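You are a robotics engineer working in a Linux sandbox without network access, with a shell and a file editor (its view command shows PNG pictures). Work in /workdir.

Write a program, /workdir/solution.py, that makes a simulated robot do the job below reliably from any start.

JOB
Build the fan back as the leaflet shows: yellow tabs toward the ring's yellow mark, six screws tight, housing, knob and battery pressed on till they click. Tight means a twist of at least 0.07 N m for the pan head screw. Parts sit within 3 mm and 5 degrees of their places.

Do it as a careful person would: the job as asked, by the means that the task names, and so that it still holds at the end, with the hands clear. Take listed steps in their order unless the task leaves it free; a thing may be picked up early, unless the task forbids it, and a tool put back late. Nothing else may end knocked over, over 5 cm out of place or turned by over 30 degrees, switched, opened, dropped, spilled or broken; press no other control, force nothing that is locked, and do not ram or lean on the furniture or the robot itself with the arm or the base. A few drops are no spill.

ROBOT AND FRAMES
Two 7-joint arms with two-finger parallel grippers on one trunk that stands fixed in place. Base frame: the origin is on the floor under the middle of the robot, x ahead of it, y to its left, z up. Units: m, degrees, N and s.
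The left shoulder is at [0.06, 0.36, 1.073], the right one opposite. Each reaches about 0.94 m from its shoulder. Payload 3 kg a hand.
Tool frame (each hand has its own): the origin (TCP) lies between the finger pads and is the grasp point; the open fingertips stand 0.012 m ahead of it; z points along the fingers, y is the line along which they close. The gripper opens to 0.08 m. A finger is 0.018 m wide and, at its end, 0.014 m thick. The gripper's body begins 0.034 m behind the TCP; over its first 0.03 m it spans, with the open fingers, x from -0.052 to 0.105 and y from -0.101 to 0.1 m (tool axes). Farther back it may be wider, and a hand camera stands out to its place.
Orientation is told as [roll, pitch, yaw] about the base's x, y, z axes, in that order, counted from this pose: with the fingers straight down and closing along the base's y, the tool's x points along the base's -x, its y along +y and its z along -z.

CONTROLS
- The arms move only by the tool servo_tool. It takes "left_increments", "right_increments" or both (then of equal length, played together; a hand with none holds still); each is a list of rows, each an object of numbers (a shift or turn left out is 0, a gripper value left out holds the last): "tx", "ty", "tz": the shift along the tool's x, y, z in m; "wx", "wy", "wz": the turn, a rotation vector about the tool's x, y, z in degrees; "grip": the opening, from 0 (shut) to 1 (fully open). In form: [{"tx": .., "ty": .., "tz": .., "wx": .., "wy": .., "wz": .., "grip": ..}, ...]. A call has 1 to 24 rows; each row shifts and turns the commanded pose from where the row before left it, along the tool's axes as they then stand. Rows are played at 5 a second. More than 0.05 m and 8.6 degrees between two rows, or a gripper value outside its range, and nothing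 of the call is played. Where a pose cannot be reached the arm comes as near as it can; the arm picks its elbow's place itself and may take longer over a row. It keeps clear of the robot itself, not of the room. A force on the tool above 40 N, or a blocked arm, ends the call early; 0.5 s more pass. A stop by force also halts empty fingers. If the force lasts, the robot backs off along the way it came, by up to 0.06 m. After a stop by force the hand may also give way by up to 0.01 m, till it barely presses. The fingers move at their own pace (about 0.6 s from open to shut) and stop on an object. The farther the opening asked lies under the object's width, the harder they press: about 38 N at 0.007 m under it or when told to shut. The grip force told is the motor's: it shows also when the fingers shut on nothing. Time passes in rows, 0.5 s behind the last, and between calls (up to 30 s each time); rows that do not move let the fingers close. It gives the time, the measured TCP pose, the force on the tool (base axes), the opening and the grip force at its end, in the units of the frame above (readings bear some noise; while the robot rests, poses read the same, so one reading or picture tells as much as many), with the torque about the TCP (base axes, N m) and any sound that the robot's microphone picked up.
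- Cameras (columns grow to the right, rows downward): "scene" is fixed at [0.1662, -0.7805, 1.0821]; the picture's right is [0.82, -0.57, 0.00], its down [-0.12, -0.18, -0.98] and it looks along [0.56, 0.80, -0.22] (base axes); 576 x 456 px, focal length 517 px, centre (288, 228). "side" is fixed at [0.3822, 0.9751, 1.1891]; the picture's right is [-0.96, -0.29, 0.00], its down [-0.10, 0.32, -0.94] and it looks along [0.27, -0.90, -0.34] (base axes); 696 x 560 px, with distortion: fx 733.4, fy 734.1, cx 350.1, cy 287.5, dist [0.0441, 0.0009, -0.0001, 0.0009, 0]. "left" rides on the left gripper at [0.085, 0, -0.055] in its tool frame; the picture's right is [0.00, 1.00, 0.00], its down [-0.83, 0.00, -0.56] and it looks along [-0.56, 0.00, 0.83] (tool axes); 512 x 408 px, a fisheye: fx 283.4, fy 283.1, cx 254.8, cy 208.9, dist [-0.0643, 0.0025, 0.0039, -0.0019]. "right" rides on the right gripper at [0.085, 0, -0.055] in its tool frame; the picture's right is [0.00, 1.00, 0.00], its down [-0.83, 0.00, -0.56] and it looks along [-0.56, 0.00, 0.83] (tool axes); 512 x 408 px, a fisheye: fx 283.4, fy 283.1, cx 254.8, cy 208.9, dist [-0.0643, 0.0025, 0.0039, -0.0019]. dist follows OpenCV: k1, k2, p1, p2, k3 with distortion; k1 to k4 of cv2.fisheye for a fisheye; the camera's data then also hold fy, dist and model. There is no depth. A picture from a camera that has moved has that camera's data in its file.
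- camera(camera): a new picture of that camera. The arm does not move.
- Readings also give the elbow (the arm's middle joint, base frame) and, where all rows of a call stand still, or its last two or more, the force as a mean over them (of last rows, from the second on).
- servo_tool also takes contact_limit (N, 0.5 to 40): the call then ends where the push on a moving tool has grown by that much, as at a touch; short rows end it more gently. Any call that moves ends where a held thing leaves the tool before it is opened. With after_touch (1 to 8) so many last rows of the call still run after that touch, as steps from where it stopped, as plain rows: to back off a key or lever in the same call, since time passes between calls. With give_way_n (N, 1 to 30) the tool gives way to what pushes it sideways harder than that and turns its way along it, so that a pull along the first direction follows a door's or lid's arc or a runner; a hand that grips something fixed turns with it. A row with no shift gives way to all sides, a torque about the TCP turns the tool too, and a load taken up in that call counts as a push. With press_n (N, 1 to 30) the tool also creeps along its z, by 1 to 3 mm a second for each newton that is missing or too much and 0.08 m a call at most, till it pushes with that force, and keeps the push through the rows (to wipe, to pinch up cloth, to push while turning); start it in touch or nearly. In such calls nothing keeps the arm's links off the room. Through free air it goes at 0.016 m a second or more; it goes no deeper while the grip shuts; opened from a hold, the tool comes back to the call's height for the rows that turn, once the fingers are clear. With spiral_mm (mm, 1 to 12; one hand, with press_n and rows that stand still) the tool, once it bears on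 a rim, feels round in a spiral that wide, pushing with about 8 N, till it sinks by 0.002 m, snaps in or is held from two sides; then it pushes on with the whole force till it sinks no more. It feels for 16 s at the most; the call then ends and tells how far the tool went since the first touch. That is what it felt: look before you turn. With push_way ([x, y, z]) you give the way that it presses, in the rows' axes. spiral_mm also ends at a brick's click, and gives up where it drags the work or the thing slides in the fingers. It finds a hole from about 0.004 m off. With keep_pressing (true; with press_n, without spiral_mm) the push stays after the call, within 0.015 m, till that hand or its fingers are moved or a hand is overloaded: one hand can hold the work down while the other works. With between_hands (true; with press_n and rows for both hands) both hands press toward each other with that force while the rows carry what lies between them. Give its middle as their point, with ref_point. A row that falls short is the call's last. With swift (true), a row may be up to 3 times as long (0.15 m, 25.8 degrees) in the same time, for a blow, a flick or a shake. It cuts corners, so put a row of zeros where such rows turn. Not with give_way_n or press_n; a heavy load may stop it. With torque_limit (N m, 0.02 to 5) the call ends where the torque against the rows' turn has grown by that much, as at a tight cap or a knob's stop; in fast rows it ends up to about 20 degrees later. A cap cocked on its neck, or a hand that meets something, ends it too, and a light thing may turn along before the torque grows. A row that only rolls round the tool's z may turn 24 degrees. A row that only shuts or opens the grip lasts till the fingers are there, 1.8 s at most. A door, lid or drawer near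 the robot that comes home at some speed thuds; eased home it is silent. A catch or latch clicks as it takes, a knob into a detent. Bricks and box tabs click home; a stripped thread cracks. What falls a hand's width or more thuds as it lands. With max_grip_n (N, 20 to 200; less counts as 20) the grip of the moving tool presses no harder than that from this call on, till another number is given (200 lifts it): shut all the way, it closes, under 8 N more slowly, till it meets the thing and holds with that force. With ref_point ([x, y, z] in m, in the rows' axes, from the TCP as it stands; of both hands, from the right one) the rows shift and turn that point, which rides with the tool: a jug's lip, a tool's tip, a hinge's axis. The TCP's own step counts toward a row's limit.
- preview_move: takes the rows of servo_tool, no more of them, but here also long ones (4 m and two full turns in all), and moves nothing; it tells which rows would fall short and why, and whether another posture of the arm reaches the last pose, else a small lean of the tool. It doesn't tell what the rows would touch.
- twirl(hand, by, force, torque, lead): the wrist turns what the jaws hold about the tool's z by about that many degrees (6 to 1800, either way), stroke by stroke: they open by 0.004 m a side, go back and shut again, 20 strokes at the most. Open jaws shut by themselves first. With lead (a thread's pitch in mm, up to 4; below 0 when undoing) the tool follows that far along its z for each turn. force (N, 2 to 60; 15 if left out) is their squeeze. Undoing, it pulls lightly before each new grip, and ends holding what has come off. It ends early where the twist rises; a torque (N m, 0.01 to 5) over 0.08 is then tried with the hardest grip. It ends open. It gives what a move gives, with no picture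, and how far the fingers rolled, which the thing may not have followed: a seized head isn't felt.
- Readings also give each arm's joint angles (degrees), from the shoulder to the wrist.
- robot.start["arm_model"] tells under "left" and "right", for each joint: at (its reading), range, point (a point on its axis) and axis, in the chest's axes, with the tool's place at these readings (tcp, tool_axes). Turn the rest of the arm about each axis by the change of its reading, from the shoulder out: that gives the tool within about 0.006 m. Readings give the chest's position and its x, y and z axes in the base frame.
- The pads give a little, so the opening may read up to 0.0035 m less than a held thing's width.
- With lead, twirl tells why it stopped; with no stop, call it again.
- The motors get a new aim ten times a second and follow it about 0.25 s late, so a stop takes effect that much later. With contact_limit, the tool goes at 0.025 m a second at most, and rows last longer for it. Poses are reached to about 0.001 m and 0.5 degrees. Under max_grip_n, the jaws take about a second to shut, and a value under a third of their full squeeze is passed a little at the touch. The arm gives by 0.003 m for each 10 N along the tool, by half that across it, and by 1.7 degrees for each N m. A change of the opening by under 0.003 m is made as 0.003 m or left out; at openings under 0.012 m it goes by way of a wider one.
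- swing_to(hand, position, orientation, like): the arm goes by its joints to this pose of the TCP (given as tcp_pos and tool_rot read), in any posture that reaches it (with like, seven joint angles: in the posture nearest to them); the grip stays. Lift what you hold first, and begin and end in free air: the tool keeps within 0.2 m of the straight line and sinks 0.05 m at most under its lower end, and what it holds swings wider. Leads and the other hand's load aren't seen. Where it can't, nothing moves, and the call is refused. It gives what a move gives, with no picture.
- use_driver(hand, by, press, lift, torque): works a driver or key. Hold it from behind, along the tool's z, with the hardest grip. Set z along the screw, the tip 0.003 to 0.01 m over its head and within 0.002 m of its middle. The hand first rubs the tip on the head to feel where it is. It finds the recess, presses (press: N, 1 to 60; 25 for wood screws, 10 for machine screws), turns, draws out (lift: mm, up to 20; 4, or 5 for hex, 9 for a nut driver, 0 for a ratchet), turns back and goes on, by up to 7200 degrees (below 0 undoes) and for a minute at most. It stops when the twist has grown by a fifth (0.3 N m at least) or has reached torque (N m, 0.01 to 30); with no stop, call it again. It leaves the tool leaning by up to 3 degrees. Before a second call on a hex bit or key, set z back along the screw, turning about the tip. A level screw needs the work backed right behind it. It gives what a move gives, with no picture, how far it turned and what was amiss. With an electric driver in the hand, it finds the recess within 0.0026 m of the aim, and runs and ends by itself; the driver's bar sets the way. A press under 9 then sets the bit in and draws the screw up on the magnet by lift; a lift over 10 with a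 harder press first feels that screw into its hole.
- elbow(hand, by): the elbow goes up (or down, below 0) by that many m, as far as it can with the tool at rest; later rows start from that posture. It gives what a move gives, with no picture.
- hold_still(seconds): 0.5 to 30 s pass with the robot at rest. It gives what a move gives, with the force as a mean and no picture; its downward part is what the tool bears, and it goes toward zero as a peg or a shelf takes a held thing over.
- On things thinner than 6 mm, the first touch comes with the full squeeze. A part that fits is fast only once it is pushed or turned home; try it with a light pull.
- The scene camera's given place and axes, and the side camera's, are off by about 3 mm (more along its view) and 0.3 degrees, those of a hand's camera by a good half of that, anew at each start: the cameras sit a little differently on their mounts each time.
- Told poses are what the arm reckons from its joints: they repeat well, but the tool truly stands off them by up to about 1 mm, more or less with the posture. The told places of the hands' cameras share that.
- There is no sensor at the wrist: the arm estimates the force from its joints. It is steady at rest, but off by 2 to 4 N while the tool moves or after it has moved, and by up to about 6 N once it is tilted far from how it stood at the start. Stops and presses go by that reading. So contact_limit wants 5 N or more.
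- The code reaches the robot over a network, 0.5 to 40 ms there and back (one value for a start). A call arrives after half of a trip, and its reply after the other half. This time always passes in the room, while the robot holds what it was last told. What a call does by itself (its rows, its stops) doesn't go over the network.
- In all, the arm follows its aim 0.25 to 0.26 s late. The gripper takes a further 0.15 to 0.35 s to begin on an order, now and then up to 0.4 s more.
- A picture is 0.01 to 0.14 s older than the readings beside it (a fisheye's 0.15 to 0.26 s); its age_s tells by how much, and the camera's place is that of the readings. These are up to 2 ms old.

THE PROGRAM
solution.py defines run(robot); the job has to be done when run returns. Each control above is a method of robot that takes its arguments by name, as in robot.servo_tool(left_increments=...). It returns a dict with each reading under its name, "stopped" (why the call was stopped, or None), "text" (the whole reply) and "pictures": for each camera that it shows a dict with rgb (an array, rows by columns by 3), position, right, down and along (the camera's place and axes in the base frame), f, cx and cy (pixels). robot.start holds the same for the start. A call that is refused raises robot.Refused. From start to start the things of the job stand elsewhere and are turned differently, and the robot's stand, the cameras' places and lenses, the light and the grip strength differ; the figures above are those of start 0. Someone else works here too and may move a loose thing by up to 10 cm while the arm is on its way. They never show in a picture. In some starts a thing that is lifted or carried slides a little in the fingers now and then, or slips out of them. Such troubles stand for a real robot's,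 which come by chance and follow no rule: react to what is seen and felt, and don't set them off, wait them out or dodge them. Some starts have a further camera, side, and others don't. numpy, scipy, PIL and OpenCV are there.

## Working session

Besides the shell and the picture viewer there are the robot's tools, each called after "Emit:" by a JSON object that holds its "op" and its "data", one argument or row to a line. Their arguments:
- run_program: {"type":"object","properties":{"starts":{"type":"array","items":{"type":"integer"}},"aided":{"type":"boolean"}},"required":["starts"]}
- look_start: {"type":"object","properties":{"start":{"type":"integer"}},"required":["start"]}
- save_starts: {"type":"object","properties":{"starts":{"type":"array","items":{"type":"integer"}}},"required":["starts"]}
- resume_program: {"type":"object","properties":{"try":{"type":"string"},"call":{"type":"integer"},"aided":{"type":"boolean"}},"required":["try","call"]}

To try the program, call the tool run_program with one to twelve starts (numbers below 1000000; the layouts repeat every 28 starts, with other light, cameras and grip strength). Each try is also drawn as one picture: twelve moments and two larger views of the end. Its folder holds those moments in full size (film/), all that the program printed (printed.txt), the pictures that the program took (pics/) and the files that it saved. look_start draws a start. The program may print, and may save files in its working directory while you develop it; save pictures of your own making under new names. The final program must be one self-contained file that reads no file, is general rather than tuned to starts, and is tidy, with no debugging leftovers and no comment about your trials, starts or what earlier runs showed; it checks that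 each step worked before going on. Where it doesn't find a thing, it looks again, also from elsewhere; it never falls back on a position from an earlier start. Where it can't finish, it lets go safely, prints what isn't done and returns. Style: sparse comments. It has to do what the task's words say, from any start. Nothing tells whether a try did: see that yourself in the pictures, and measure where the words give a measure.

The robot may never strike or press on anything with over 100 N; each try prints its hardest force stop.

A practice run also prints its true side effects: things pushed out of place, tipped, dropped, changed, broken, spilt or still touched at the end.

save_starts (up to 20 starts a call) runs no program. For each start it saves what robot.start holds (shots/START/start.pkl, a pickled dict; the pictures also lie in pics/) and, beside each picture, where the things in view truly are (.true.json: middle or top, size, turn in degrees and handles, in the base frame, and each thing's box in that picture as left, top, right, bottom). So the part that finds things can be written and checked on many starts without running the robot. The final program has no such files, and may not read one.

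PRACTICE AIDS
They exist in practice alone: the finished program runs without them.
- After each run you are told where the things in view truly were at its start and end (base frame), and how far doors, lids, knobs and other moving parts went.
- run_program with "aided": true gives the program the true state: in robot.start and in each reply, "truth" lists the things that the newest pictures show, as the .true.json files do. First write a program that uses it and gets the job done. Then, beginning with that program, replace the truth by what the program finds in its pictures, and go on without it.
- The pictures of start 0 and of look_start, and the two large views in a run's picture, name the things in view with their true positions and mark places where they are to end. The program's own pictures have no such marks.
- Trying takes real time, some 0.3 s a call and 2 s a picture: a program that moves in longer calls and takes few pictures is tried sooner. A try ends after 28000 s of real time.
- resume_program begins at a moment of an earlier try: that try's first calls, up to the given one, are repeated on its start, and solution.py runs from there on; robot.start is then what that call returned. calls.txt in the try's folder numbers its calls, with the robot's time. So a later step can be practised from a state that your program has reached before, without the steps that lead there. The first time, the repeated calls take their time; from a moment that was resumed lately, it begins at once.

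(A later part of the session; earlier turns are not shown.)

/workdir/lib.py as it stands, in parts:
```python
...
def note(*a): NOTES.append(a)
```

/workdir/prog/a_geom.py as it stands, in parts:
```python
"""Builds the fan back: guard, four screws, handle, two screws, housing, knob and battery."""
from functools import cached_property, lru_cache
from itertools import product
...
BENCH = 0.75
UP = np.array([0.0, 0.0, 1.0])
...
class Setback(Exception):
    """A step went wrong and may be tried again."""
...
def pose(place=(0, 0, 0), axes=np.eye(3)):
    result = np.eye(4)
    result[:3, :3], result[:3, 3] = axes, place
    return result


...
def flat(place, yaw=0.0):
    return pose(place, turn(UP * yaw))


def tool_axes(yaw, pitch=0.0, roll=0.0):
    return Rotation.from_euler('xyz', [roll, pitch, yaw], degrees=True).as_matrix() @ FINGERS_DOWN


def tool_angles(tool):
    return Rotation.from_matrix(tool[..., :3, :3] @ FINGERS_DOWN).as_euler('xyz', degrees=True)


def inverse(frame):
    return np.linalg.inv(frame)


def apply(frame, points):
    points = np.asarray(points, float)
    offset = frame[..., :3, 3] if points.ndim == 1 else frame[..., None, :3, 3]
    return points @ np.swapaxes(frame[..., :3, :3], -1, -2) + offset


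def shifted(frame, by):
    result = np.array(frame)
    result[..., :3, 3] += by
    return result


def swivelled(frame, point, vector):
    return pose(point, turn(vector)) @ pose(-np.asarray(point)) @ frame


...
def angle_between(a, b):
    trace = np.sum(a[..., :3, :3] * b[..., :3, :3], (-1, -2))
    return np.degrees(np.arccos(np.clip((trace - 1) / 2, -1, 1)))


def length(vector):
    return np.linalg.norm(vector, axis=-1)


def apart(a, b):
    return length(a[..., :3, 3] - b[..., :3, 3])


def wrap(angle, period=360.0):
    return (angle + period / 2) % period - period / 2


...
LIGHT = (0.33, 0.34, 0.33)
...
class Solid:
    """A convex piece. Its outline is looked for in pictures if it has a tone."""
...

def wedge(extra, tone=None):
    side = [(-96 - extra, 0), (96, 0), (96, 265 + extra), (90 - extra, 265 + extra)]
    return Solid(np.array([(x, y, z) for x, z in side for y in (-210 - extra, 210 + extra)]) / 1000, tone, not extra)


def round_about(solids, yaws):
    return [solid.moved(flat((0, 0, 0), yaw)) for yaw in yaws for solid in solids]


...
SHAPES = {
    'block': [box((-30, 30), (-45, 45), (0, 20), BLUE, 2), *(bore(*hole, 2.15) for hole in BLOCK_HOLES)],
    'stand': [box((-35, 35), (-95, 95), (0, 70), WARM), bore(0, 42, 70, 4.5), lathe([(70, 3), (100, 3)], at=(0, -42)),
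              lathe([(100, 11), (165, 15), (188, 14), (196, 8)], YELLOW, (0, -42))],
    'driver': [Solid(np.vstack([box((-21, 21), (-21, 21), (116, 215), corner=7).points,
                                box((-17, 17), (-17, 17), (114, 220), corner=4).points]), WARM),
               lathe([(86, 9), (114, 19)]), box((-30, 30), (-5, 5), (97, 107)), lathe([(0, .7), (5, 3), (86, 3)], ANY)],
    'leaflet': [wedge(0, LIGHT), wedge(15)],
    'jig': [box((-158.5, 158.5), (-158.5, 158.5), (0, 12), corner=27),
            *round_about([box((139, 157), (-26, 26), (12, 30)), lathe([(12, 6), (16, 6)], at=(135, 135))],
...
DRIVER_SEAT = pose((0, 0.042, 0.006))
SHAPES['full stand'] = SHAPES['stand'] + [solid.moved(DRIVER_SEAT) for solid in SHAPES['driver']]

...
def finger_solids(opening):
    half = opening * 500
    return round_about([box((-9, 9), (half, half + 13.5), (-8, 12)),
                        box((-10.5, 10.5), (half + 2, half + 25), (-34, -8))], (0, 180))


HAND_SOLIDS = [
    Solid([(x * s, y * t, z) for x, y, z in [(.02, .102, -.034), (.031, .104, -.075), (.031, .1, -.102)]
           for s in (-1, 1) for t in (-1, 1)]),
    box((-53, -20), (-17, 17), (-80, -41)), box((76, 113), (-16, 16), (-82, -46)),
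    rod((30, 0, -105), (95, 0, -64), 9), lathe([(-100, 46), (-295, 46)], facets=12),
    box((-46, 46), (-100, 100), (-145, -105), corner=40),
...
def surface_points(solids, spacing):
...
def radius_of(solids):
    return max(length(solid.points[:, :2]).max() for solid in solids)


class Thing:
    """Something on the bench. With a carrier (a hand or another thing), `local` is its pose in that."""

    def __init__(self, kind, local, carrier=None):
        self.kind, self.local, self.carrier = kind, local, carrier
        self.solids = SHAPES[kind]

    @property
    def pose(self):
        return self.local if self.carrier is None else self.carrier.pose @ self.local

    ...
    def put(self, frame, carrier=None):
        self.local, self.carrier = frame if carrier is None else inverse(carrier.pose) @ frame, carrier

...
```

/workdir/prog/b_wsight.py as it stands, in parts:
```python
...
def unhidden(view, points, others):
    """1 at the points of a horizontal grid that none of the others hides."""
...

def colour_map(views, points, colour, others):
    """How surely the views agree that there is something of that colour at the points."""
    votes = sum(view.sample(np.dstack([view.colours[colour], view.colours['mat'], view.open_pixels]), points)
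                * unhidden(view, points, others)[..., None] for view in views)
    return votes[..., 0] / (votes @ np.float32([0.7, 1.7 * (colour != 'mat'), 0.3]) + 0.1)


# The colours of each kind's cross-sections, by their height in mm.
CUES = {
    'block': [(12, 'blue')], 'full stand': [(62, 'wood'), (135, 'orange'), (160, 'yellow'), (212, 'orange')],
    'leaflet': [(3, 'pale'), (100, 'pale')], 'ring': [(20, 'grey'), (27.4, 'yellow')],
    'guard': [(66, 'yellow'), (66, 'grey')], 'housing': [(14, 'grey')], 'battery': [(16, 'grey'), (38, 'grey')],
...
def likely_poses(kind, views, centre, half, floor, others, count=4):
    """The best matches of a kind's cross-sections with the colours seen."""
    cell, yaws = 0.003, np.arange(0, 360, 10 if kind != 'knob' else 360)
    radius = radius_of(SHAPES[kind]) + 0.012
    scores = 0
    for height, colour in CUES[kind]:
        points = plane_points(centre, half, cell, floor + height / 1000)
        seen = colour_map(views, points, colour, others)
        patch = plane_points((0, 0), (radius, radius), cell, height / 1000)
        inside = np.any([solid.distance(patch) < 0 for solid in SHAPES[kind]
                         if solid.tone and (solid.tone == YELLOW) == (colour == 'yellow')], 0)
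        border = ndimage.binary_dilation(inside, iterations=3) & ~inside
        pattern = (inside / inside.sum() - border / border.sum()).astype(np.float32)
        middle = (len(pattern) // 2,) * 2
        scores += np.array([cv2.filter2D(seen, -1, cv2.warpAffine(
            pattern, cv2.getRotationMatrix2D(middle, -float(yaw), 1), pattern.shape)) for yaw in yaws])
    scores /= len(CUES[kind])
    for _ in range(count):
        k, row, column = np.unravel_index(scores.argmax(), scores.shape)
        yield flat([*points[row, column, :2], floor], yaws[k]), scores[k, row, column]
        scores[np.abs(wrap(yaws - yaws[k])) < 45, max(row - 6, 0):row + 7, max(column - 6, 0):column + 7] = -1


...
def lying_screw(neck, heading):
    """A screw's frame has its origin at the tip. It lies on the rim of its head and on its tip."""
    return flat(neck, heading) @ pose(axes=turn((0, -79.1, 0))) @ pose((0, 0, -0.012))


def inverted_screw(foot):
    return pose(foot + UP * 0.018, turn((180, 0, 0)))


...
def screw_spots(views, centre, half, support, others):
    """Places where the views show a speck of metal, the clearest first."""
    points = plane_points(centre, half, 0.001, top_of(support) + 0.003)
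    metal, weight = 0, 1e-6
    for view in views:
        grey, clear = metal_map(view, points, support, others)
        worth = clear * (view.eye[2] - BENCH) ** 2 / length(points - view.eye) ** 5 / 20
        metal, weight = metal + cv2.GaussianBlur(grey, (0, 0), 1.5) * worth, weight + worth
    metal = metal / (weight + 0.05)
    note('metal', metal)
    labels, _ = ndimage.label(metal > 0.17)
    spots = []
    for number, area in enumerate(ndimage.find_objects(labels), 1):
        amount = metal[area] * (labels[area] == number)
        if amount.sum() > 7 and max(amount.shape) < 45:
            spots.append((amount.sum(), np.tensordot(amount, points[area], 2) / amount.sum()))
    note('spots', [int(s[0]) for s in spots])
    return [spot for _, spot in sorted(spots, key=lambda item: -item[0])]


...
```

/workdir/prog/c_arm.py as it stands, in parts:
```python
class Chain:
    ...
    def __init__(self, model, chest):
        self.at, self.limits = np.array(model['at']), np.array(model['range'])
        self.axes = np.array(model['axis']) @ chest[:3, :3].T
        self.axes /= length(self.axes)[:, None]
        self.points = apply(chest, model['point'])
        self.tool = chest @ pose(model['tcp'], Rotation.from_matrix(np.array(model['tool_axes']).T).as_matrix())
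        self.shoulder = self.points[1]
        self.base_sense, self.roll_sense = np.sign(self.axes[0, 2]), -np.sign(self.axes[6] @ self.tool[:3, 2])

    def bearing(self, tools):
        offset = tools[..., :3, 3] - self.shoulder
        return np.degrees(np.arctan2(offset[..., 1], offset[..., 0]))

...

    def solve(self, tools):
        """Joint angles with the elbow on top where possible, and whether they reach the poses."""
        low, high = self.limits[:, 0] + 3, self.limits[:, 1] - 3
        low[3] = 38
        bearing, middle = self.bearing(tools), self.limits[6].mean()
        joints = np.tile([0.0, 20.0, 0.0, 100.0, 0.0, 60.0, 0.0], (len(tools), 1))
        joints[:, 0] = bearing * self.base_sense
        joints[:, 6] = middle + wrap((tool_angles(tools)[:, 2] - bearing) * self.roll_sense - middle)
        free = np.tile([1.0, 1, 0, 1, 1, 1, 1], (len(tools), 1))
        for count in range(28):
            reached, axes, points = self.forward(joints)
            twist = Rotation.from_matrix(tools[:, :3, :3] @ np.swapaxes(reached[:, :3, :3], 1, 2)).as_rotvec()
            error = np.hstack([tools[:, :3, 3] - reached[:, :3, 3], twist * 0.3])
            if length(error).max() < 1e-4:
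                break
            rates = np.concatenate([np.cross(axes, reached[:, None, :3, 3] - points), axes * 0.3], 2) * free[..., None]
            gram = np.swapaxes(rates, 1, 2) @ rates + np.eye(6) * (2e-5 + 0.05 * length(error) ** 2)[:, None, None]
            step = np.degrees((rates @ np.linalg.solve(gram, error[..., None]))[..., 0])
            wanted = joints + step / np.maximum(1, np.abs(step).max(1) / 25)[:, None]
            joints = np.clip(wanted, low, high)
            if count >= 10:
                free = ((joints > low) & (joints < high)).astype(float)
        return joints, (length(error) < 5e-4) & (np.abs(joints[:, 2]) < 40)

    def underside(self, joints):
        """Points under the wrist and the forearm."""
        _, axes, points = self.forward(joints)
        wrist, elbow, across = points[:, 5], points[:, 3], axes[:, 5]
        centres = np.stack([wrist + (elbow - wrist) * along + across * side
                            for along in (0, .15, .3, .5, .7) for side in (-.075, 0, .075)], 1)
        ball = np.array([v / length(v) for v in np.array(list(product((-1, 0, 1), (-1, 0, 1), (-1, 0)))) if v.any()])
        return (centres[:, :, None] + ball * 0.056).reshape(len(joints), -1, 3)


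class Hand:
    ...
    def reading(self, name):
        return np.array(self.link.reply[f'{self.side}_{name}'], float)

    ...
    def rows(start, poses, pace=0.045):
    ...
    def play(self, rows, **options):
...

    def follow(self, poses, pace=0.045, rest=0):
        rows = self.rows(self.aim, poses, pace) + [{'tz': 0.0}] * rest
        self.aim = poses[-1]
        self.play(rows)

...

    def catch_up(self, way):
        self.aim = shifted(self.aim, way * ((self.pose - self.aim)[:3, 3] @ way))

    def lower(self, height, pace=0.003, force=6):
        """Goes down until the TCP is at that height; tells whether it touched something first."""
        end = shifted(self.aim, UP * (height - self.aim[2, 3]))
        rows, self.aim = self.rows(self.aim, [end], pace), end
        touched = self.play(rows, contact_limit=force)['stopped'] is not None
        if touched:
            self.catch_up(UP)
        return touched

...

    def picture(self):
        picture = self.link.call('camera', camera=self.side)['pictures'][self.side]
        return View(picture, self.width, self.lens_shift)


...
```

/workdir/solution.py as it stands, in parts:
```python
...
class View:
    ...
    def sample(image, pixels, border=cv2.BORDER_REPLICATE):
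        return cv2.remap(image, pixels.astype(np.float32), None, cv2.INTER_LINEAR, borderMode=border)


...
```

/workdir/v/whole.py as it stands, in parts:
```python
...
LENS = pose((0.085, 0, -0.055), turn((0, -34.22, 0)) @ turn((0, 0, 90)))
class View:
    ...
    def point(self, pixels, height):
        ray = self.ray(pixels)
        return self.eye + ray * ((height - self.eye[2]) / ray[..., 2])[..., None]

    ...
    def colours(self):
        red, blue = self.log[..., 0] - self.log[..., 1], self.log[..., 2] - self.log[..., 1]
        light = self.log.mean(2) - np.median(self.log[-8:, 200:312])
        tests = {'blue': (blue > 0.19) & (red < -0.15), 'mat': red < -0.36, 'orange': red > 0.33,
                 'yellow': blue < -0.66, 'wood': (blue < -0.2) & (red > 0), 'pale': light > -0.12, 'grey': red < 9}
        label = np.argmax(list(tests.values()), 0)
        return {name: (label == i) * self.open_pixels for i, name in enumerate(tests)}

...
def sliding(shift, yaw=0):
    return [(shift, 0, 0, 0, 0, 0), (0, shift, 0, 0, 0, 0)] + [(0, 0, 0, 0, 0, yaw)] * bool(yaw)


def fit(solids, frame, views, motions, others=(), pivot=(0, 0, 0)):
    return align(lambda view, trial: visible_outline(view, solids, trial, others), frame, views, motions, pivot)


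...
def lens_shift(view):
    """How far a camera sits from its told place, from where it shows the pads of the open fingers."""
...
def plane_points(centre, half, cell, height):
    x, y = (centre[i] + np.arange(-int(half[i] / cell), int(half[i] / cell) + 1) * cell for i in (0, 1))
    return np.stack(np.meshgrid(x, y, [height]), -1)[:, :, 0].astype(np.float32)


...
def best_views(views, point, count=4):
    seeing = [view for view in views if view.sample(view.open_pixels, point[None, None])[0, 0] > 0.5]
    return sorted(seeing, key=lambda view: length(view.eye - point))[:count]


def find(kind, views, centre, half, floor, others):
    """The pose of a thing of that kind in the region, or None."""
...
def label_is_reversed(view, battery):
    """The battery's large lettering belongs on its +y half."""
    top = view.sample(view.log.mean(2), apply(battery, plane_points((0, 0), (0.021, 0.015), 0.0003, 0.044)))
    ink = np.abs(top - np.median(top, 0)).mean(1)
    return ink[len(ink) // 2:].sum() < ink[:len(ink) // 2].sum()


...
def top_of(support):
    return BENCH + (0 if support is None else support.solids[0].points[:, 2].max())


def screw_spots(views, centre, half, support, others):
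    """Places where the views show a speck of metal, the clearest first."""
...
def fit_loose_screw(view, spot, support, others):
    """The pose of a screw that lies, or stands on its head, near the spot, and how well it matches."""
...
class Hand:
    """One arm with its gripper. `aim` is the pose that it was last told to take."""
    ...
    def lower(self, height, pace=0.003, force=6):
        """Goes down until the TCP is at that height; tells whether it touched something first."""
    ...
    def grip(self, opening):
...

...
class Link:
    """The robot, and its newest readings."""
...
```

View /workdir/v/a.png

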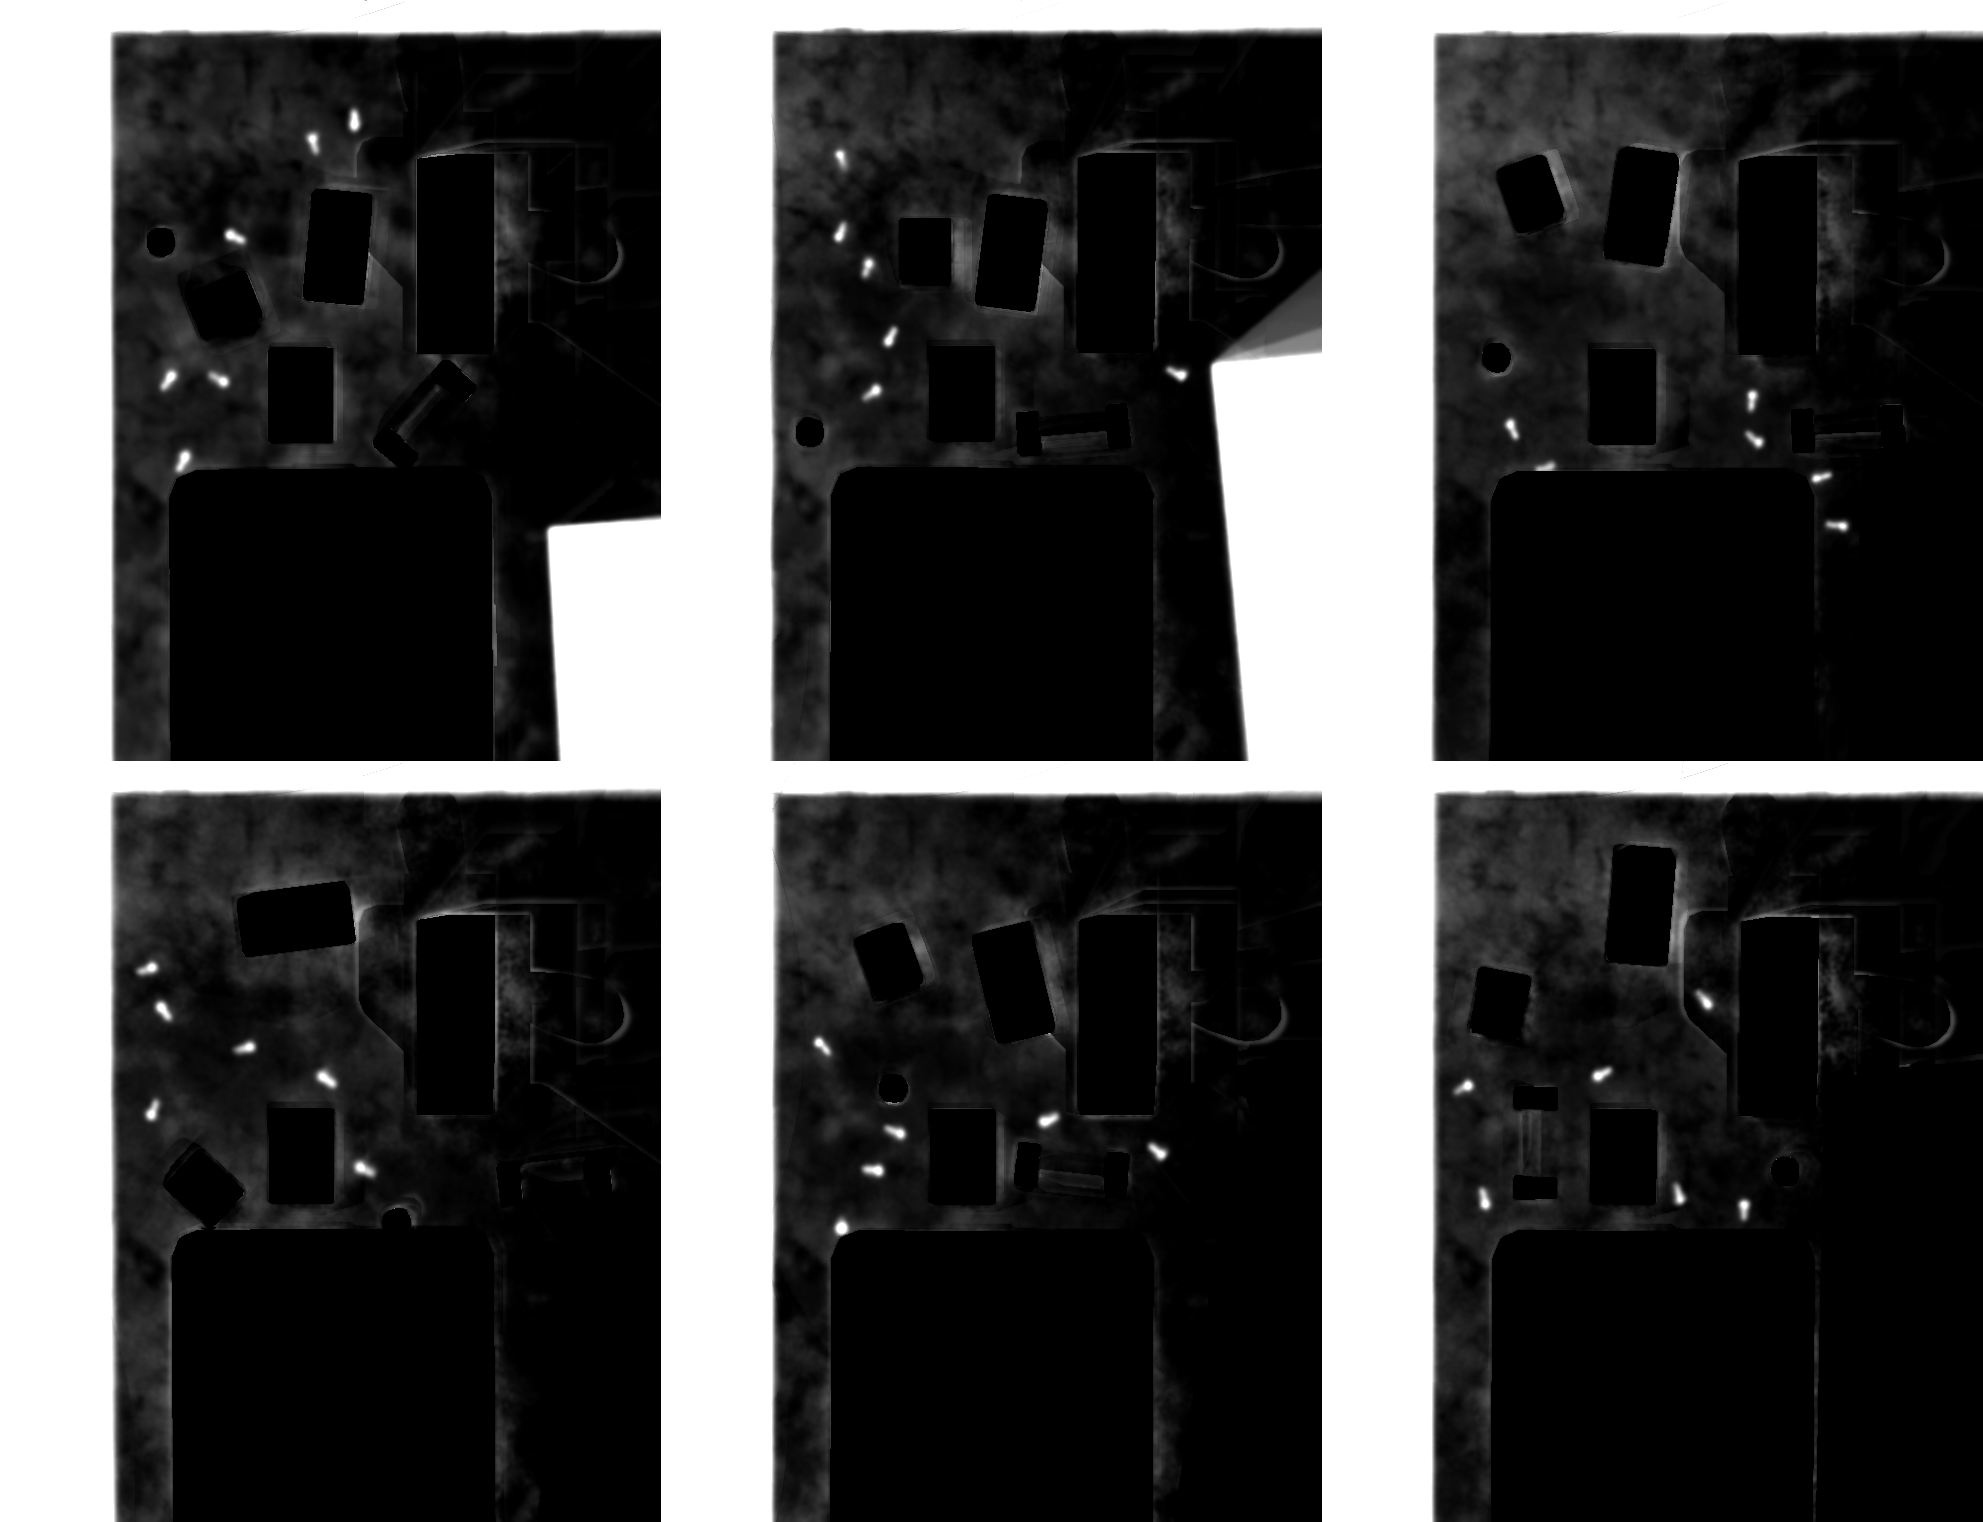

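```bash
cd /workdir && python - <<'E'
s=open('prog/a_geom.py').read()
s=s.replace("    'leaflet': [wedge(0, LIGHT), wedge(15)],\n","")
a=s.index('def wedge('); b=s.index('def round_about(')
s=s[:a]+s[b:]
s=s.replace("from functools import","from collections import namedtuple\nfrom functools import")
s=s.replace("""    def __init__(self, kind, local, carrier=None):
        self.kind, self.local, self.carrier = kind, local, carrier
        self.solids = SHAPES[kind]
""","""    def __init__(self, kind, local, solids=None):
        self.kind, self.local, self.carrier = kind, local, None
        self.solids = SHAPES[kind] if solids is None else solids
""")
open('prog/a_geom.py','w').write(s)

s=open('prog/b_wsight.py').read()
s=s.replace("    'leaflet': [(3, 'pale'), (100, 'pale')], 'ring'","    'ring'")
a=s.index('def colour_map('); b=s.index("# The colours of each")
s=s[:a]+'''def votes(views, points, colour, others):
    """For each point, how many views show that colour, the mat, and anything at all."""
    return sum(view.sample(np.dstack([view.colours[colour], view.colours['mat'], view.open_pixels]), points)
               * unhidden(view, points, others)[..., None] for view in views)


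def off_mat(views, points, others):
    """Where the views show neither the mat nor one of the others, specks aside."""
    _, mat, seen = np.moveaxis(votes(views, points, 'mat', others), 2, 0)
    return ndimage.binary_opening(mat < 0.4 * seen, np.ones((5, 5)))


def backdrop(points, foreign, behind):
    """Wedges that cover what stands at the back of the mat, such as the leaflet."""
    wedges = []
    for line, taken in zip(points[::3], foreign[::3] & (points[::3, :, 0] > behind)):
        if taken.any():
            x, y, _ = line[taken.argmax()]
            wedges.append(Solid([(x + back, y + side, BENCH + up) for side in (-0.02, 0.02)
                                 for back, up in ((-0.005, 0), (0.17, 0.27), (0.2, 0.27), (0.2, 0))]))
    return wedges


'''+s[b:]
s=s.replace("""        seen = colour_map(views, points, colour, others)
""","""        seen = votes(views, points, colour, others)
        seen = seen[..., 0] / (seen @ np.float32([0.7, 1.7, 0.3]) + 0.1)
""")
s=s.replace("    note('metal', metal)\n    labels, _ = ndimage.label(metal > 0.17)\n","    labels, _ = ndimage.label(metal > 0.33)\n")
s=s.replace("if amount.sum() > 7 and max(amount.shape) < 45:","if amount.sum() > 12 and max(amount.shape) < 42:")
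open('prog/b_wsight.py','w').write(s)

s=open('prog/c_arm.py').read()
a=s.index("    def follow("); b=s.index("    def catch_up")
s=s[:a]+'''    def follow(self, poses, pace=0.045):
        rows, self.aim = self.rows(self.aim, poses, pace), poses[-1]
        self.play(rows)

    def lift(self, by, pace=0.015):
        self.follow([shifted(self.aim, UP * by)], pace)

    def settle(self, points, tolerance=0.0006):
        """Corrects the hand until those points of the tool stand where they were told to."""
        for _ in range(3):
            if length(apply(self.aim, points) - apply(self.pose, points)).max() < tolerance:
                break
            self.play([{key: 0.8 * value for key, value in row.items()} for row in self.rows(self.pose, [self.aim])])

'''+s[b:]
s=s.replace("""    def catch_up(self, way):
        self.aim = shifted(self.aim, way * ((self.pose - self.aim)[:3, 3] @ way))
""","""    def catch_up(self):
        self.aim = at_height(self.aim, self.pose[2, 3])
""").replace("self.catch_up(UP)","self.catch_up()").replace("end = shifted(self.aim, UP * (height - self.aim[2, 3]))","end = at_height(self.aim, height)")
s=s.replace("""    def picture(self):
""","""    def picture(self):
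        self.play([{'tz': 0.0}])
""")
open('prog/c_arm.py','w').write(s)
s=open('prog/a_geom.py').read()
s=s.replace('''def swivelled(''','''def at_height(frame, height):
    result = np.array(frame)
    result[..., 2, 3] = height
    return result


def swivelled(''')
open('prog/a_geom.py','w').write(s)
E
cat > prog/d_plan.py <<'E'


# `before` and `after` are the tool's pose in the thing's frame before and after the fingers shut.
Grasp = namedtuple('Grasp', 'before after widths opening cost')
Plan = namedtuple('Plan', 'cost hand grasp goal')


def pinch(point, yaw, pitch):
    """The tool's pose with the lowest edge of the fingers at the point, which is in mm."""
    lean = np.radians(abs(pitch))
    return pose((point + UP * (12.5 * np.cos(lean) + 9 * np.sin(lean))) / 1000, tool_axes(yaw, pitch))


def grasps(point, yaws, pitches, width, opening, cost=0.0, lean=25):
    return [Grasp(tool, tool, (width / 1000 - 0.0035, width / 1000 + 0.002), opening / 1000, cost + (pitch / lean) ** 2)
            for yaw in yaws for pitch in pitches for tool in [pinch(point, yaw, pitch)]]


def across_lying(x, yaw, pitch):
    return inverse(lying_screw(UP * 0.0041, 0)) @ pinch((x, 0, 0), yaw, pitch)


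GRASPS = {
    'guard': grasps((0, 0, 60), (0, 180), (-20, -10, 0, 10, 20), 36, 60, lean=15)
    + grasps((0, 0, 60), (90, 270), (-20, -10, 0, 10, 20), 44, 66, lean=15),
    'handle': grasps((-11, 0, 29), (90, 270), (-32, -22, -12, 0, 12, 22, 32), 12, 32),
    'housing': grasps((-8, 0, 7), (0, 180), (-30, -20, -10, 0, 10, 20, 30), 55, 74, lean=12)
    + grasps((21, 0, 25), (90, 270), (0,), 64.3, 72, 0.8),
    'knob': grasps((0, 0, 3), (0,), (-30, -20, -10, 0, 10, 20, 30, 40), 23, 40, lean=12),
    'battery': grasps((0, 0, 20), (0, 180), (-30, -20, -10, 0, 10, 20, 30, 40), 50.5, 70, lean=12)
    + grasps((0, 0, 20), (90, 270), (-30, -20, -10, 0, 10, 20, 30, 40), 64.5, 80, 0.5, 12),
    'driver': grasps((0, 0, 181), (0, 180), (-30,), 42, 76, -1.4),
    'standing screw': [grasp for x in (-4, 0, 4) for grasp in grasps(
        (x, 0, 11), (0,), (-10, 0, 10) if x else (-30, -20, 0, 20, 30), 8.3, 20, abs(x) / 20, 20)],
    'lying screw': [Grasp(*[across_lying(-5.7, 180, 45)] * 2, (0.0065, 0.0095), 0.02, 0)],
    'inverted screw': [],
}
for name in ('knob', 'standing screw'):
    GRASPS[name] = [grasp._replace(before=flat((0, 0, 0), yaw) @ grasp.before)
                    for grasp in GRASPS[name] for yaw in range(0, 360, 15)]

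# These only serve to lay a screw down elsewhere: a lying one turns between the pads, an inverted one is tipped over.
ROUGH_GRASPS = {
    'lying screw': [Grasp(across_lying(0, yaw, pitch), across_lying(0, round(yaw / 180) * 180, pitch), (0.003, 0.02),
                          0.02 + 0.014 * askew, 1.5 * askew + (pitch / 50) ** 2)
                    for yaw in range(0, 360, 15) for pitch in (-24, -12, 0, 15, 30, 42)
                    for askew in [abs(np.sin(np.radians(yaw)))]],
    'inverted screw': [Grasp(inverse(inverted_screw(np.zeros(3))) @ pinch((0, 0, 0), yaw, pitch),
                             across_lying(-4, 180 * (then < pitch), then), (0.003, 0.02), 0.022, 0)
                       for yaw in range(0, 360, 15) for pitch, then in ((-20, 30), (0, 42), (28, -20), (42, -10))],
}


def attitude(kind, frame):
    if kind != 'screw':
        return kind
    return 'standing screw' if frame[2, 2] > 0.8 else 'inverted screw' if frame[2, 2] < -0.8 else 'lying screw'


def any_yaw(frame, step=15):
    return np.array([swivelled(frame, frame[:3, 3], UP * yaw) for yaw in range(0, 360, step)])


@lru_cache
def finger_points(opening):
    return surface_points(finger_solids(opening), 0.006)


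@lru_cache
def shape_points(kind):
    return surface_points(SHAPES[kind], 0.012)


HAND_POINTS = np.vstack([surface_points(HAND_SOLIDS[:4], 0.012), surface_points(HAND_SOLIDS[4:], 0.024)])


class Relief:
    """How high the things on the bench stand, each widened by several margins."""
    CELL, CORNER, SIZE = 0.0015, np.array([0.0, -0.85]), np.array([900, 1150])
    MARGINS = (0.0015, 0.0045, 0.009, 0.018)

    def __init__(self, things):
        heights = np.full(self.SIZE, BENCH, np.float32)
        for thing in things:
            frame = thing.pose
            for solid in thing.solids:
                corners = apply(frame, solid.points)
                cells = self.cells(corners)
                low, high = cells.min(0), cells.max(0) + 1
                x, y = (self.CORNER[i] + np.arange(low[i], high[i]) * self.CELL for i in (0, 1))
                top = np.full(high - low, corners[:, 2].max())
                for a, b, c, d in solid.planes @ inverse(frame):
                    if c > 0.1:
                        top = np.minimum(top, -(a * x[:, None] + b * y + d) / c)
                inside = cv2.fillConvexPoly(np.zeros(top.shape, np.uint8), cv2.convexHull((cells - low)[:, ::-1]), 1)
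                patch = heights[low[0]:high[0], low[1]:high[1]]
                patch[:] = np.maximum(patch, top * inside)
        self.layers = [cv2.dilate(heights, cv2.getStructuringElement(
            cv2.MORPH_ELLIPSE, (2 * round(margin / self.CELL) + 1,) * 2)) for margin in self.MARGINS]

    def cells(self, points):
        return np.clip((points[..., :2] - self.CORNER) / self.CELL + 0.5, 0, self.SIZE - 1).astype(np.int32)

    def gaps(self, points):
        """For each margin and each set of points, how high the set stays above everything."""
        x, y = np.moveaxis(self.cells(points), -1, 0)
        return np.array([(points[..., 2] - layer[x, y]).min(-1) for layer in self.layers])

    def rate(self, hand, tools, opening):
        """What it costs to bring the hand down to each of the poses; infinite where it can't be done."""
        chain, costs = hand.chain, np.full(len(tools), np.inf)
        live = np.flatnonzero((length(tools[:, :2, 3] - chain.shoulder[:2]) < 0.94) & (tools[:, 2, 2] < -0.68))
        fingers = self.gaps(apply(tools[live], finger_points(opening))) < -0.0005
        costs[live], live = (0, 1.0, 0.4, 0.1) @ fingers + np.where(fingers[0], np.inf, 0), live[~fingers[0]]
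        body = self.gaps(apply(tools[live], HAND_POINTS)) < np.array([[0.002], [0.003], [0.0045], [0.006]])
        costs[live] += (0, 1.5, 0.6, 0.25) @ body + np.where(body[0], np.inf, 0)
        live = live[~body[0]]
        if len(live):
            joints, reached = chain.solve(tools[live])
            reached &= chain.solve(shifted(tools[live], UP * 0.06))[1]
            reached &= self.gaps(chain.underside(joints))[3] > 0.01
            costs[live] += np.where(reached, chain.strain(joints), np.inf)
        return costs

    def rate_grasps(self, hand, frames, choices, placing=False):
        """Costs of taking a thing from each frame (rows), or of leaving it there, by each grasp (columns)."""
        keys = [((grasp.after if placing else grasp.before).tobytes(), release_of(grasp) if placing else grasp.opening)
                for grasp in choices]
        columns = {}
        for opening in {key[1] for key in keys}:
            group = list({key for key in keys if key[1] == opening})
            tools = np.array([frames @ np.frombuffer(key[0]).reshape(4, 4) for key in group])
            columns.update(zip(group, self.rate(hand, tools.reshape(-1, 4, 4), opening).reshape(len(group), -1)))
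        return np.array([columns[key] for key in keys]).reshape(-1, len(frames)).T

    def route(self, hand, goal, points):
        """Poses that lead the hand, with those points of the tool, low over everything to above the goal."""
        chain, start = hand.chain, hand.aim
        first, last = tool_angles(start), tool_angles(goal)
        spin = (chain.solve(goal[None])[0][0, 6] - hand.reading('joint angles')[6]) * chain.roll_sense
        spin += chain.bearing(goal) - chain.bearing(start)
        last[2] = first[2] + spin + wrap(last[2] - first[2] - spin)
        a, b = start[:3, 3], goal[:3, 3]
        options = []
        for bend in product((0, -0.15, 0.15, -0.35, 0.35), repeat=2):
            count = int(max(length(b - a) / 0.04 + length(bend) / 0.025, length(last - first) / 8.2)) + 2
            t = np.linspace(0, 1, count)[:, None]
            places = a + (b - a) * t + 2 * t * (1 - t) * (*bend, 0)
            tools = np.array([pose(place, tool_axes(*angles[::-1]))
                              for place, angles in zip(places, first + (last - first) * t)])
            heights = places[:, 2] + np.maximum(0.018 - self.gaps(apply(tools, points))[3], 0)
            heights = ndimage.maximum_filter1d(heights, 3)
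            heights = np.minimum(np.maximum.accumulate(heights), np.maximum.accumulate(heights[::-1])[::-1])
            options.append((count * 0.02 + length(bend) * 0.1 + heights.max() * 3, at_height(tools, heights)))
        for _, tools in sorted(options, key=lambda option: option[0]):
            joints, reached = chain.solve(tools, spare=0)
            if reached[1:].all() and self.gaps(chain.underside(joints))[3, 1:].min() > 0:
                return tools
        raise Setback(f'there is no way for the {hand.side} arm')


def release_of(grasp):
    return min(grasp.opening, grasp.widths[1] + 0.009)
E
python - <<'E'
s=open('/workdir/prog/c_arm.py').read()
s=s.replace('''    def solve(self, tools):
        """Joint angles with the elbow on top where possible, and whether they reach the poses."""
        low, high = self.limits[:, 0] + 3, self.limits[:, 1] - 3
        low[3] = 38
''','''    def solve(self, tools, spare=3):
        """Joint angles with the elbow on top where possible, and whether they reach the poses."""
        low, high = self.limits[:, 0] + spare, self.limits[:, 1] - spare
''')
s=s.replace('''np.array(model['range'])
''','''np.array(model['range']) + (1.0, -1.0)
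        self.limits[3, 0] = 34
''')
s=s.replace('''    def underside(''','''    def strain(self, joints):
        room = np.minimum(joints - self.limits[:, 0], self.limits[:, 1] - joints)
        return np.sum(np.maximum(1 - room / 16, 0) ** 2, 1) * 2.5 + (joints[:, 2] / 30) ** 2

    def underside(''')
open('/workdir/prog/c_arm.py','w').write(s)
E
cat solution.py | tail -45; grep -h "spiral" -A0 runs/016*/printed.txt | cut -c1-420 | head -5; grep -h -i "felt\|heard" runs/01[0678]*/printed.txt | cut -c1-330 | sort | uniq | head -14
```

```text
        self.aim = self.pose if reply['stopped'] else tool
        if reply['stopped']:
            raise Setback(reply['stopped'])

    def picture(self):
        picture = self.link.call('camera', camera=self.side)['pictures'][self.side]
        return View(picture, self.pose, self.width, self.lens_shift)


class Link:
    """The robot, and its newest readings."""

    def __init__(self, robot):
        self.robot, self.reply = robot, dict(robot.start)

    def call(self, name, **arguments):
        try:
            reply = getattr(self.robot, name)(**arguments)
        except self.robot.Refused as refusal:
            raise Setback(f'{name} was refused: {refusal}') from refusal
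        self.reply.update(reply)
        return reply
import pickle
def run(robot):
    link = Link(robot); L, R = Hand(link, 'left'), Hand(link, 'right')
    C = np.array([t for t in robot.start['truth'] if t['name'] == 'rim ring'][0]['centre'])
    pics = [robot.start]
    def go(h, cam, yaw, pitch):
        A = tool_axes(yaw, pitch); T = pose(np.array(cam) - A @ [.085, 0, -.055], A)
        for k in range(30):
            q, ok = h.chain.solve(T[None])
            if ok[0]: break
            d = h.chain.shoulder - T[:3, 3]; d[2] = 0; T = shifted(T, d / length(d) * .01 * (1 if length(d) > .5 else -1))
        t = link.reply['clock']
        try: h.swing(T, q[0])
        except Setback as e: print(e); return
    def snap(h):
        link.call('hold_still', seconds=.5); pics.append(link.call('camera', camera=h.side))
    go(L, [C[0] - .2, C[1] + .1, 1.11], 0, 0); snap(L)
    go(L, [C[0] - .05, C[1] + .3, 1.11], 0, 20); snap(L)
    go(L, [C[0] - .05, C[1] + .45, 1.11], -70, 15); snap(L)
    go(L, [.3, .55, 1.2], 0, 0)
    for dx, dy, yaw, pitch in [(-.2, -.4, 0, 15), (-.2, -.1, 0, 15), (0, -.45, 80, 15), (0, -.15, 90, 25), (.15, -.05, 180, 30), (.15, -.27, 170, 30)]:
        go(R, [C[0] + dx, C[1] + dy, 1.11], yaw, pitch); snap(R)
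    pickle.dump(pics, open('survey.pkl', 'wb'))
spiral r at [556.5, 14.3, 881.3] err [0.5, 0.4, -1.6] [0.2, -14.9, 0.1] F [-0.7, 4.6, 0.8] T [-0.62, -0.18, -0.16] w 64.5 t 186.3 the right tool went since the first touch: [0.0006, 0.0002, -0.0013] / heard: snap / stopped in row 5 (right hand): it sank and bears again, or is held from two sides; the commanded pose is now the measured one
--
spiral r at [556.1, 75.6, 879.7] err [-1.6, 4.3, -8.7] [-0.1, -0.4, 89.9] F [0.5, 1.5, 3.4] T [-0.32, 0.21, 0.02] w 23.2 t 218.6 the right tool went since the first touch: [-0.0013, 0.0034, -0.0018] / heard: snap / stopped in row 5 (right hand): it sank and bears again, or is held from two sides; the commanded pose is now the measured one
--
spiral r at [556.2, 16.9, 902.3] err [-0.4, 3.1, -6.7] [-0.1, 0.2, -90.1] F [0.7, 1.7, 1.5] T [-0.18, -0.09, 0.11] w 51.0 t 249.2 the right tool went since the first touch: [-0.0005, 0.0029, -0.0065] / heard: snap / stopped in row 5 (right hand): it sank and bears again, or is held from two sides; the commanded pose is now the measured one
 press t 198.9 tcp [-1.2, 1.0, 184.0] F [0.4, -0.2, 11.8] bit [1.0, 0.0, -5.0] [0.0, 0.01] -2666.0 screw [1.0, 0.0, -11.0] -109.0 0 heard: click
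spiral r at [556.1, 75.6, 879.7] err [-1.6, 4.3, -8.7] [-0.1, -0.4, 89.9] F [0.5, 1.5, 3.4] T [-0.32, 0.21, 0.02] w 23.2 t 218.6 the right tool went since the first touch: [-0.0013, 0.0034, -0.0018] / heard: snap / stopped in row 5 (right hand): it sank and bears again, or is held from two sides; the commanded pose is now the me
spiral r at [556.2, 16.9, 902.3] err [-0.4, 3.1, -6.7] [-0.1, 0.2, -90.1] F [0.7, 1.7, 1.5] T [-0.18, -0.09, 0.11] w 51.0 t 249.2 the right tool went since the first touch: [-0.0005, 0.0029, -0.0065] / heard: snap / stopped in row 5 (right hand): it sank and bears again, or is held from two sides; the commanded pose is now the m
spiral r at [556.5, 14.3, 881.3] err [0.5, 0.4, -1.6] [0.2, -14.9, 0.1] F [-0.7, 4.6, 0.8] T [-0.62, -0.18, -0.16] w 64.5 t 186.3 the right tool went since the first touch: [0.0006, 0.0002, -0.0013] / heard: snap / stopped in row 5 (right hand): it sank and bears again, or is held from two sides; the commanded pose is now the me
```

```bash
cd /workdir && sed -i "s/    + grasps((21, 0, 25), (90, 270), (0,), 64.3, 72, 0.8),/    + grasps((21, 0, 25), (90, 270), (-24, -12, 0, 12, 24), 64.3, 72, 0.8, 12),/" prog/d_plan.py && cat > prog/e_work.py <<'E'


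PARTS = ('guard', 'housing', 'battery', 'handle', 'knob')
PARKING = {'left': pose((0.36, 0.52, 1.12), tool_axes(0)), 'right': pose((0.36, -0.52, 1.12), tool_axes(0))}

# Rounds of pictures: the hand, its camera's x and y from the middle of the search, the tool's yaw and pitch.
RING_SEARCH = [
    [('left', -0.08, 0.2, 0, 10), ('right', -0.08, -0.2, 0, 10), ('right', 0.05, -0.1, 90, 25)],
    [('right', -0.15, -0.4, 0, 15), ('right', 0.2, -0.3, 120, 25), ('left', -0.15, 0.4, 0, 15), ('left', 0.2, 0.2, -120, 25)],
]
PART_SEARCH = [
    [('left', -0.05, 0.3, 0, 20), ('left', 0.1, 0.4, -110, 20), ('right', -0.2, -0.4, 0, 15), ('right', -0.2, -0.1, 0, 15),
     ('right', 0, -0.45, 80, 15), ('right', 0, -0.15, 90, 25), ('right', 0.15, -0.05, 180, 30),
     ('right', 0.15, -0.25, 170, 30)],
    [('right', 0.2, -0.5, 130, 25), ('right', 0.02, -0.32, 180, 30), ('right', -0.15, -0.25, 90, 30),
     ('right', -0.1, -0.52, 45, 25), ('right', -0.05, 0, 0, 30), ('left', -0.2, 0.15, 0, 25), ('left', 0.15, 0.2, -170, 30)],
]


class Workplace:
    """What is where, and how the hands get about."""

    def __init__(self, robot):
        self.link = Link(robot)
        self.hands = {side: Hand(self.link, side) for side in PARKING}
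        self.hand = self.hands['right']
        self.things, self.screws = {}, []
        self.floor = self.foreign = None

    def __getitem__(self, name):
        return self.things[name]

    def all_but(self, *these):
        return [thing for thing in (*self.things.values(), *self.screws) if not any(map(thing.rides_on, these))]

    def load(self):
        return next((thing for thing in self.all_but() if thing.carrier is self.hand), None)

    def loose_screws(self):
        return [screw for screw in self.screws if screw.carrier is None]

    # Moving

    def use(self, hand):
        for other in self.hands.values():
            if other is not hand:
                self.park(other)
        self.hand = hand

    def park(self, hand):
        if apart(hand.aim, PARKING[hand.side]) > 0.02:
            self.hand = hand
            self.travel(PARKING[hand.side])

    def travel(self, goal):
        hand, others = self.hand, self.all_but(self.hand)
        points = [apply(inverse(hand.pose) @ thing.pose, shape_points(thing.kind))
                  for thing in self.all_but() if thing not in others]
        route = Relief(others).route(hand, goal, np.vstack([HAND_POINTS, finger_points(round(hand.width, 2)), *points]))
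        hand.follow(route[:1], 0.025, route[1:])
        hand.straighten()
        if apart(hand.aim, goal) > 0.0002:
            hand.follow([goal], 0.018)

    def descend(self, tool, points=((0, 0, 0.012),), opening=None):
        """Brings the hand over the pose and then carefully down to it."""
        hand = self.hand
        if length((tool - hand.aim)[:2, 3]) < 0.006 and angle_between(tool, hand.aim) < 4:
            hand.follow([at_height(tool, hand.aim[2, 3])])
        else:
            self.travel(shifted(tool, UP * 0.035))
        if opening is not None:
            hand.grip(opening)
        if hand.lower(tool[2, 3] + 0.012, 0.005, 12):
            raise Setback('the hand met something on its way down')
        hand.settle(points, 0.0008)
        if hand.lower(tool[2, 3], 0.003, 9):
            raise Setback('the hand met something on its way down')
        hand.settle(points)

    # Looking

    def overlook(self, centre, side, x, y, yaw, pitch):
        self.use(self.hands[side])
        tool = pose((centre[0] + x, centre[1] + y, BENCH + 0.37), tool_axes(yaw, pitch)) @ pose(-LENS[:3, 3])
        outward = (tool[:3, 3] - self.hand.chain.shoulder) * (1, 1, 0)
        tools = np.array([shifted(tool, outward * (0.55 / length(outward) - 1) * t) for t in np.linspace(0, 1, 20)])
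        self.travel(tools[self.hand.chain.solve(tools, spare=8)[1].argmax()])
        self.hand.open_wide()
        return self.hand.picture()

    def look(self, point, near, height=0.14):
        """A picture of the point from that height, with the hand turned as in `near` if that gives a clear view."""
        hand, load = self.hand, self.load()
        axes = [near[:3, :3]]
        if load is None or load.kind == 'screw':
            axes += [tool_axes(yaw, pitch) for yaw in range(0, 360, 30) for pitch in (-30, -15, 0, 25)]
        tools = np.array([pose(near[:3, 3], turned) for turned in axes])
        eyes = apply(tools, LENS[:3, 3])
        tools[:, 2, 3] += np.maximum(point[2] + height - eyes[:, 2], 0.035)
        relief = Relief(self.all_but(hand))
        sight = point + (apply(tools, LENS[:3, 3]) - point)[:, None] * np.linspace(0.06, 0.9, 30)[:, None]
        costs = np.minimum(relief.rate(hand, tools, 0.08), 30) / 2 + angle_between(tools, near) / 45
        self.travel(tools[np.argmin(costs + 8 * (relief.gaps(sight)[1] < 0))])
        if load is None:
            hand.open_wide()
        return hand.picture()

    def observe(self, thing, near):
        """Looks at a thing and corrects its pose; tells whether it is still about where it was."""
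        corners = apply(thing.pose, shape_points(thing.kind))
        view = self.look(np.append(corners.mean(0)[:2], corners[:, 2].max()), near, 0.13 + radius_of(thing.solids) * 0.6)
        return self.update(thing, view)

    def update(self, thing, view):
        others = [other for other in self.all_but() if other is not thing]
        if thing in self.loose_screws():
            support = self.support_of(thing)
            frame, score = fit_loose_screw(view, apply(thing.pose, (0, 0, 0.012)), support, self.all_but(thing, support))
            seen = score > 0.6
        else:
            motions = sliding(0.0025) if thing.kind == 'screw' else sliding(0.005, 3 * (thing.kind != 'knob'))
            frame, score = fit(thing.solids, thing.pose, [view], motions, others)
            seen = score > 0.42
            if seen and thing.kind == 'battery' and thing.carrier is None and label_is_reversed(view, frame):
                frame = frame @ flat((0, 0, 0), 180)
        note('update', thing, view, frame, score, others)
        if seen:
            thing.put(frame, thing.carrier)
        return seen

    def support_of(self, screw):
        return min((None, self['jig'], self['block'], self['stand']),
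                   key=lambda support: abs(top_of(support) + 0.004 - apply(screw.pose, (0, 0, 0.013))[2]))

    def locate(self, name, views, centre, half, floor=BENCH):
        if name not in self.things:
            frame = find(name, views, centre, half, floor, self.all_but())
            if frame is not None:
                self.things[name] = Thing(name, frame)
        return name in self.things

    def find_ring(self):
        views = []
        for side, hand in self.hands.items():
            self.hand = hand
            hand.open_wide()
            hand.lens_shift = hand.lens_shift + lens_shift(hand.picture())
            views.append(hand.picture())
        for stops in RING_SEARCH:
            views += [self.overlook((0.62, 0.05), *stop) for stop in stops]
            if self.locate('ring', views, (0.62, 0.05), (0.45, 0.5), BENCH + 0.012):
                self.things['jig'] = Thing('jig', at_height(self['ring'].pose, BENCH))
                return
        raise Setback('the ring is not to be seen')

    def survey(self):
        """Finds anew everything that lies loose, and the first time also what stands fixed."""
        self.things = {name: thing for name, thing in self.things.items() if name not in PARTS or thing.carrier}
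        self.screws = [screw for screw in self.screws if screw.carrier]
        middle, views = self['jig'].place[:2], []
        left, right, whole = (middle + (0, 0.3), (0.35, 0.4)), (middle - (0, 0.3), (0.35, 0.35)), (middle, (0.35, 0.7))
        for number, stops in enumerate(PART_SEARCH):
            views += [self.overlook(middle, *stop) for stop in stops]
            if 'stand' not in self.things and self.locate('full stand', views, *(whole if number else right)):
                frame = self.things.pop('full stand').pose
                self.things.update(stand=Thing('stand', frame), driver=Thing('driver', frame @ DRIVER_SEAT))
            missing = [name for name in ('block', *PARTS) if not self.locate(
                name, views, *(whole if number else left if name == 'guard' else right))]
            missing += ['stand'] * ('stand' not in self.things)
            if not missing:
                self.map_floor(views)
                missing = self.find_screws(views, *whole)
            if not missing:
                return
        raise Setback(f'not to be seen: {", ".join(missing)}')

    def map_floor(self, views):
        if self.floor is None:
            self.floor = plane_points(self['jig'].place, (0.45, 0.7), 0.005, BENCH)
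            self.foreign = off_mat(views, self.floor, self.all_but())
            wedges = backdrop(self.floor, self.foreign, self['jig'].place[0] + 0.16)
            self.things['backdrop'] = Thing('backdrop', np.eye(4), wedges)

    def find_screws(self, views, centre, half):
        found = []
        for support in (None, self['block'], self['jig'], self['stand']):
            others = [thing for thing in self.all_but() if thing is not support]
            region = (centre, half) if support is None else (support.place, (radius_of(support.solids),) * 2)
            if len(self.screws) + len(found) < 6:
                for spot in screw_spots(views, *region, support, others)[:9]:
                    frame, score = max((fit_loose_screw(view, spot, support, others) for view in best_views(views, spot)),
                                       key=lambda result: result[1], default=(None, 0))
                    if score > 0.6:
                        found.append(Thing('screw', frame))
        if len(self.screws) + len(found) < 6:
            return ['a screw']
        self.screws = (self.screws + found)[:6]
        return []

    # Choosing grasps

    def plan(self, thing, starts, goals, choices, relief):
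        """For each start the cheapest way to take the thing from there to one of the goals."""
        best = [Plan(np.inf, None, None, None)] * len(starts)
        for hand in self.hands.values() if choices else ():
            leaving = relief.rate_grasps(hand, goals, choices, placing=True)
            usable = np.flatnonzero(np.isfinite(leaving.min(0)))
            if len(usable):
                costs = relief.rate_grasps(hand, starts, [choices[k] for k in usable])
                costs += [leaving[:, k].min() + choices[k].cost + 0.6 * (hand is not self.hand) for k in usable]
                for number, k in enumerate(costs.argmin(1)):
                    if costs[number, k] < best[number].cost:
                        best[number] = Plan(costs[number, k], hand, choices[usable[k]], goals[leaving[:, usable[k]].argmin()])
        return best
E
python - <<'E'
import pickle,numpy as np
A=np.array([[*s[h+'_tcp_pos'],*s[h+'_tool_rot'],s[h+'_width'],*s[h+'_joint angles']] for h in('left','right') for i in range(28) for s in [pickle.load(open(f'/workdir/shots/{i}/start.pkl','rb'))]])
np.set_printoptions(suppress=True,linewidth=200,precision=2)
for B in (A[:28],A[28:]): print(B.min(0),B.max(0),sep='\n')
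E
```

```text
[  0.41  -0.     1.01  -0.1   -0.1   -0.1    0.08   6.3  -15.5    2.2   91.6   -1.9   54.1   10.1 ]
[  0.67   0.26   1.12   0.1    0.1    0.3    0.08  32.1   16.4   17.4  138.9    2.7   72.1   40.2 ]
[  0.38  -0.49   1.01  -0.1   -0.2   -0.3    0.08 -17.9  -41.8   -0.9  112.4   -0.4   49.9  -18.3 ]
[  0.64  -0.22   1.11   0.1    0.2    0.1    0.08   9.3    6.5    9.2  158.4    3.1   66.7   16.  ]
```

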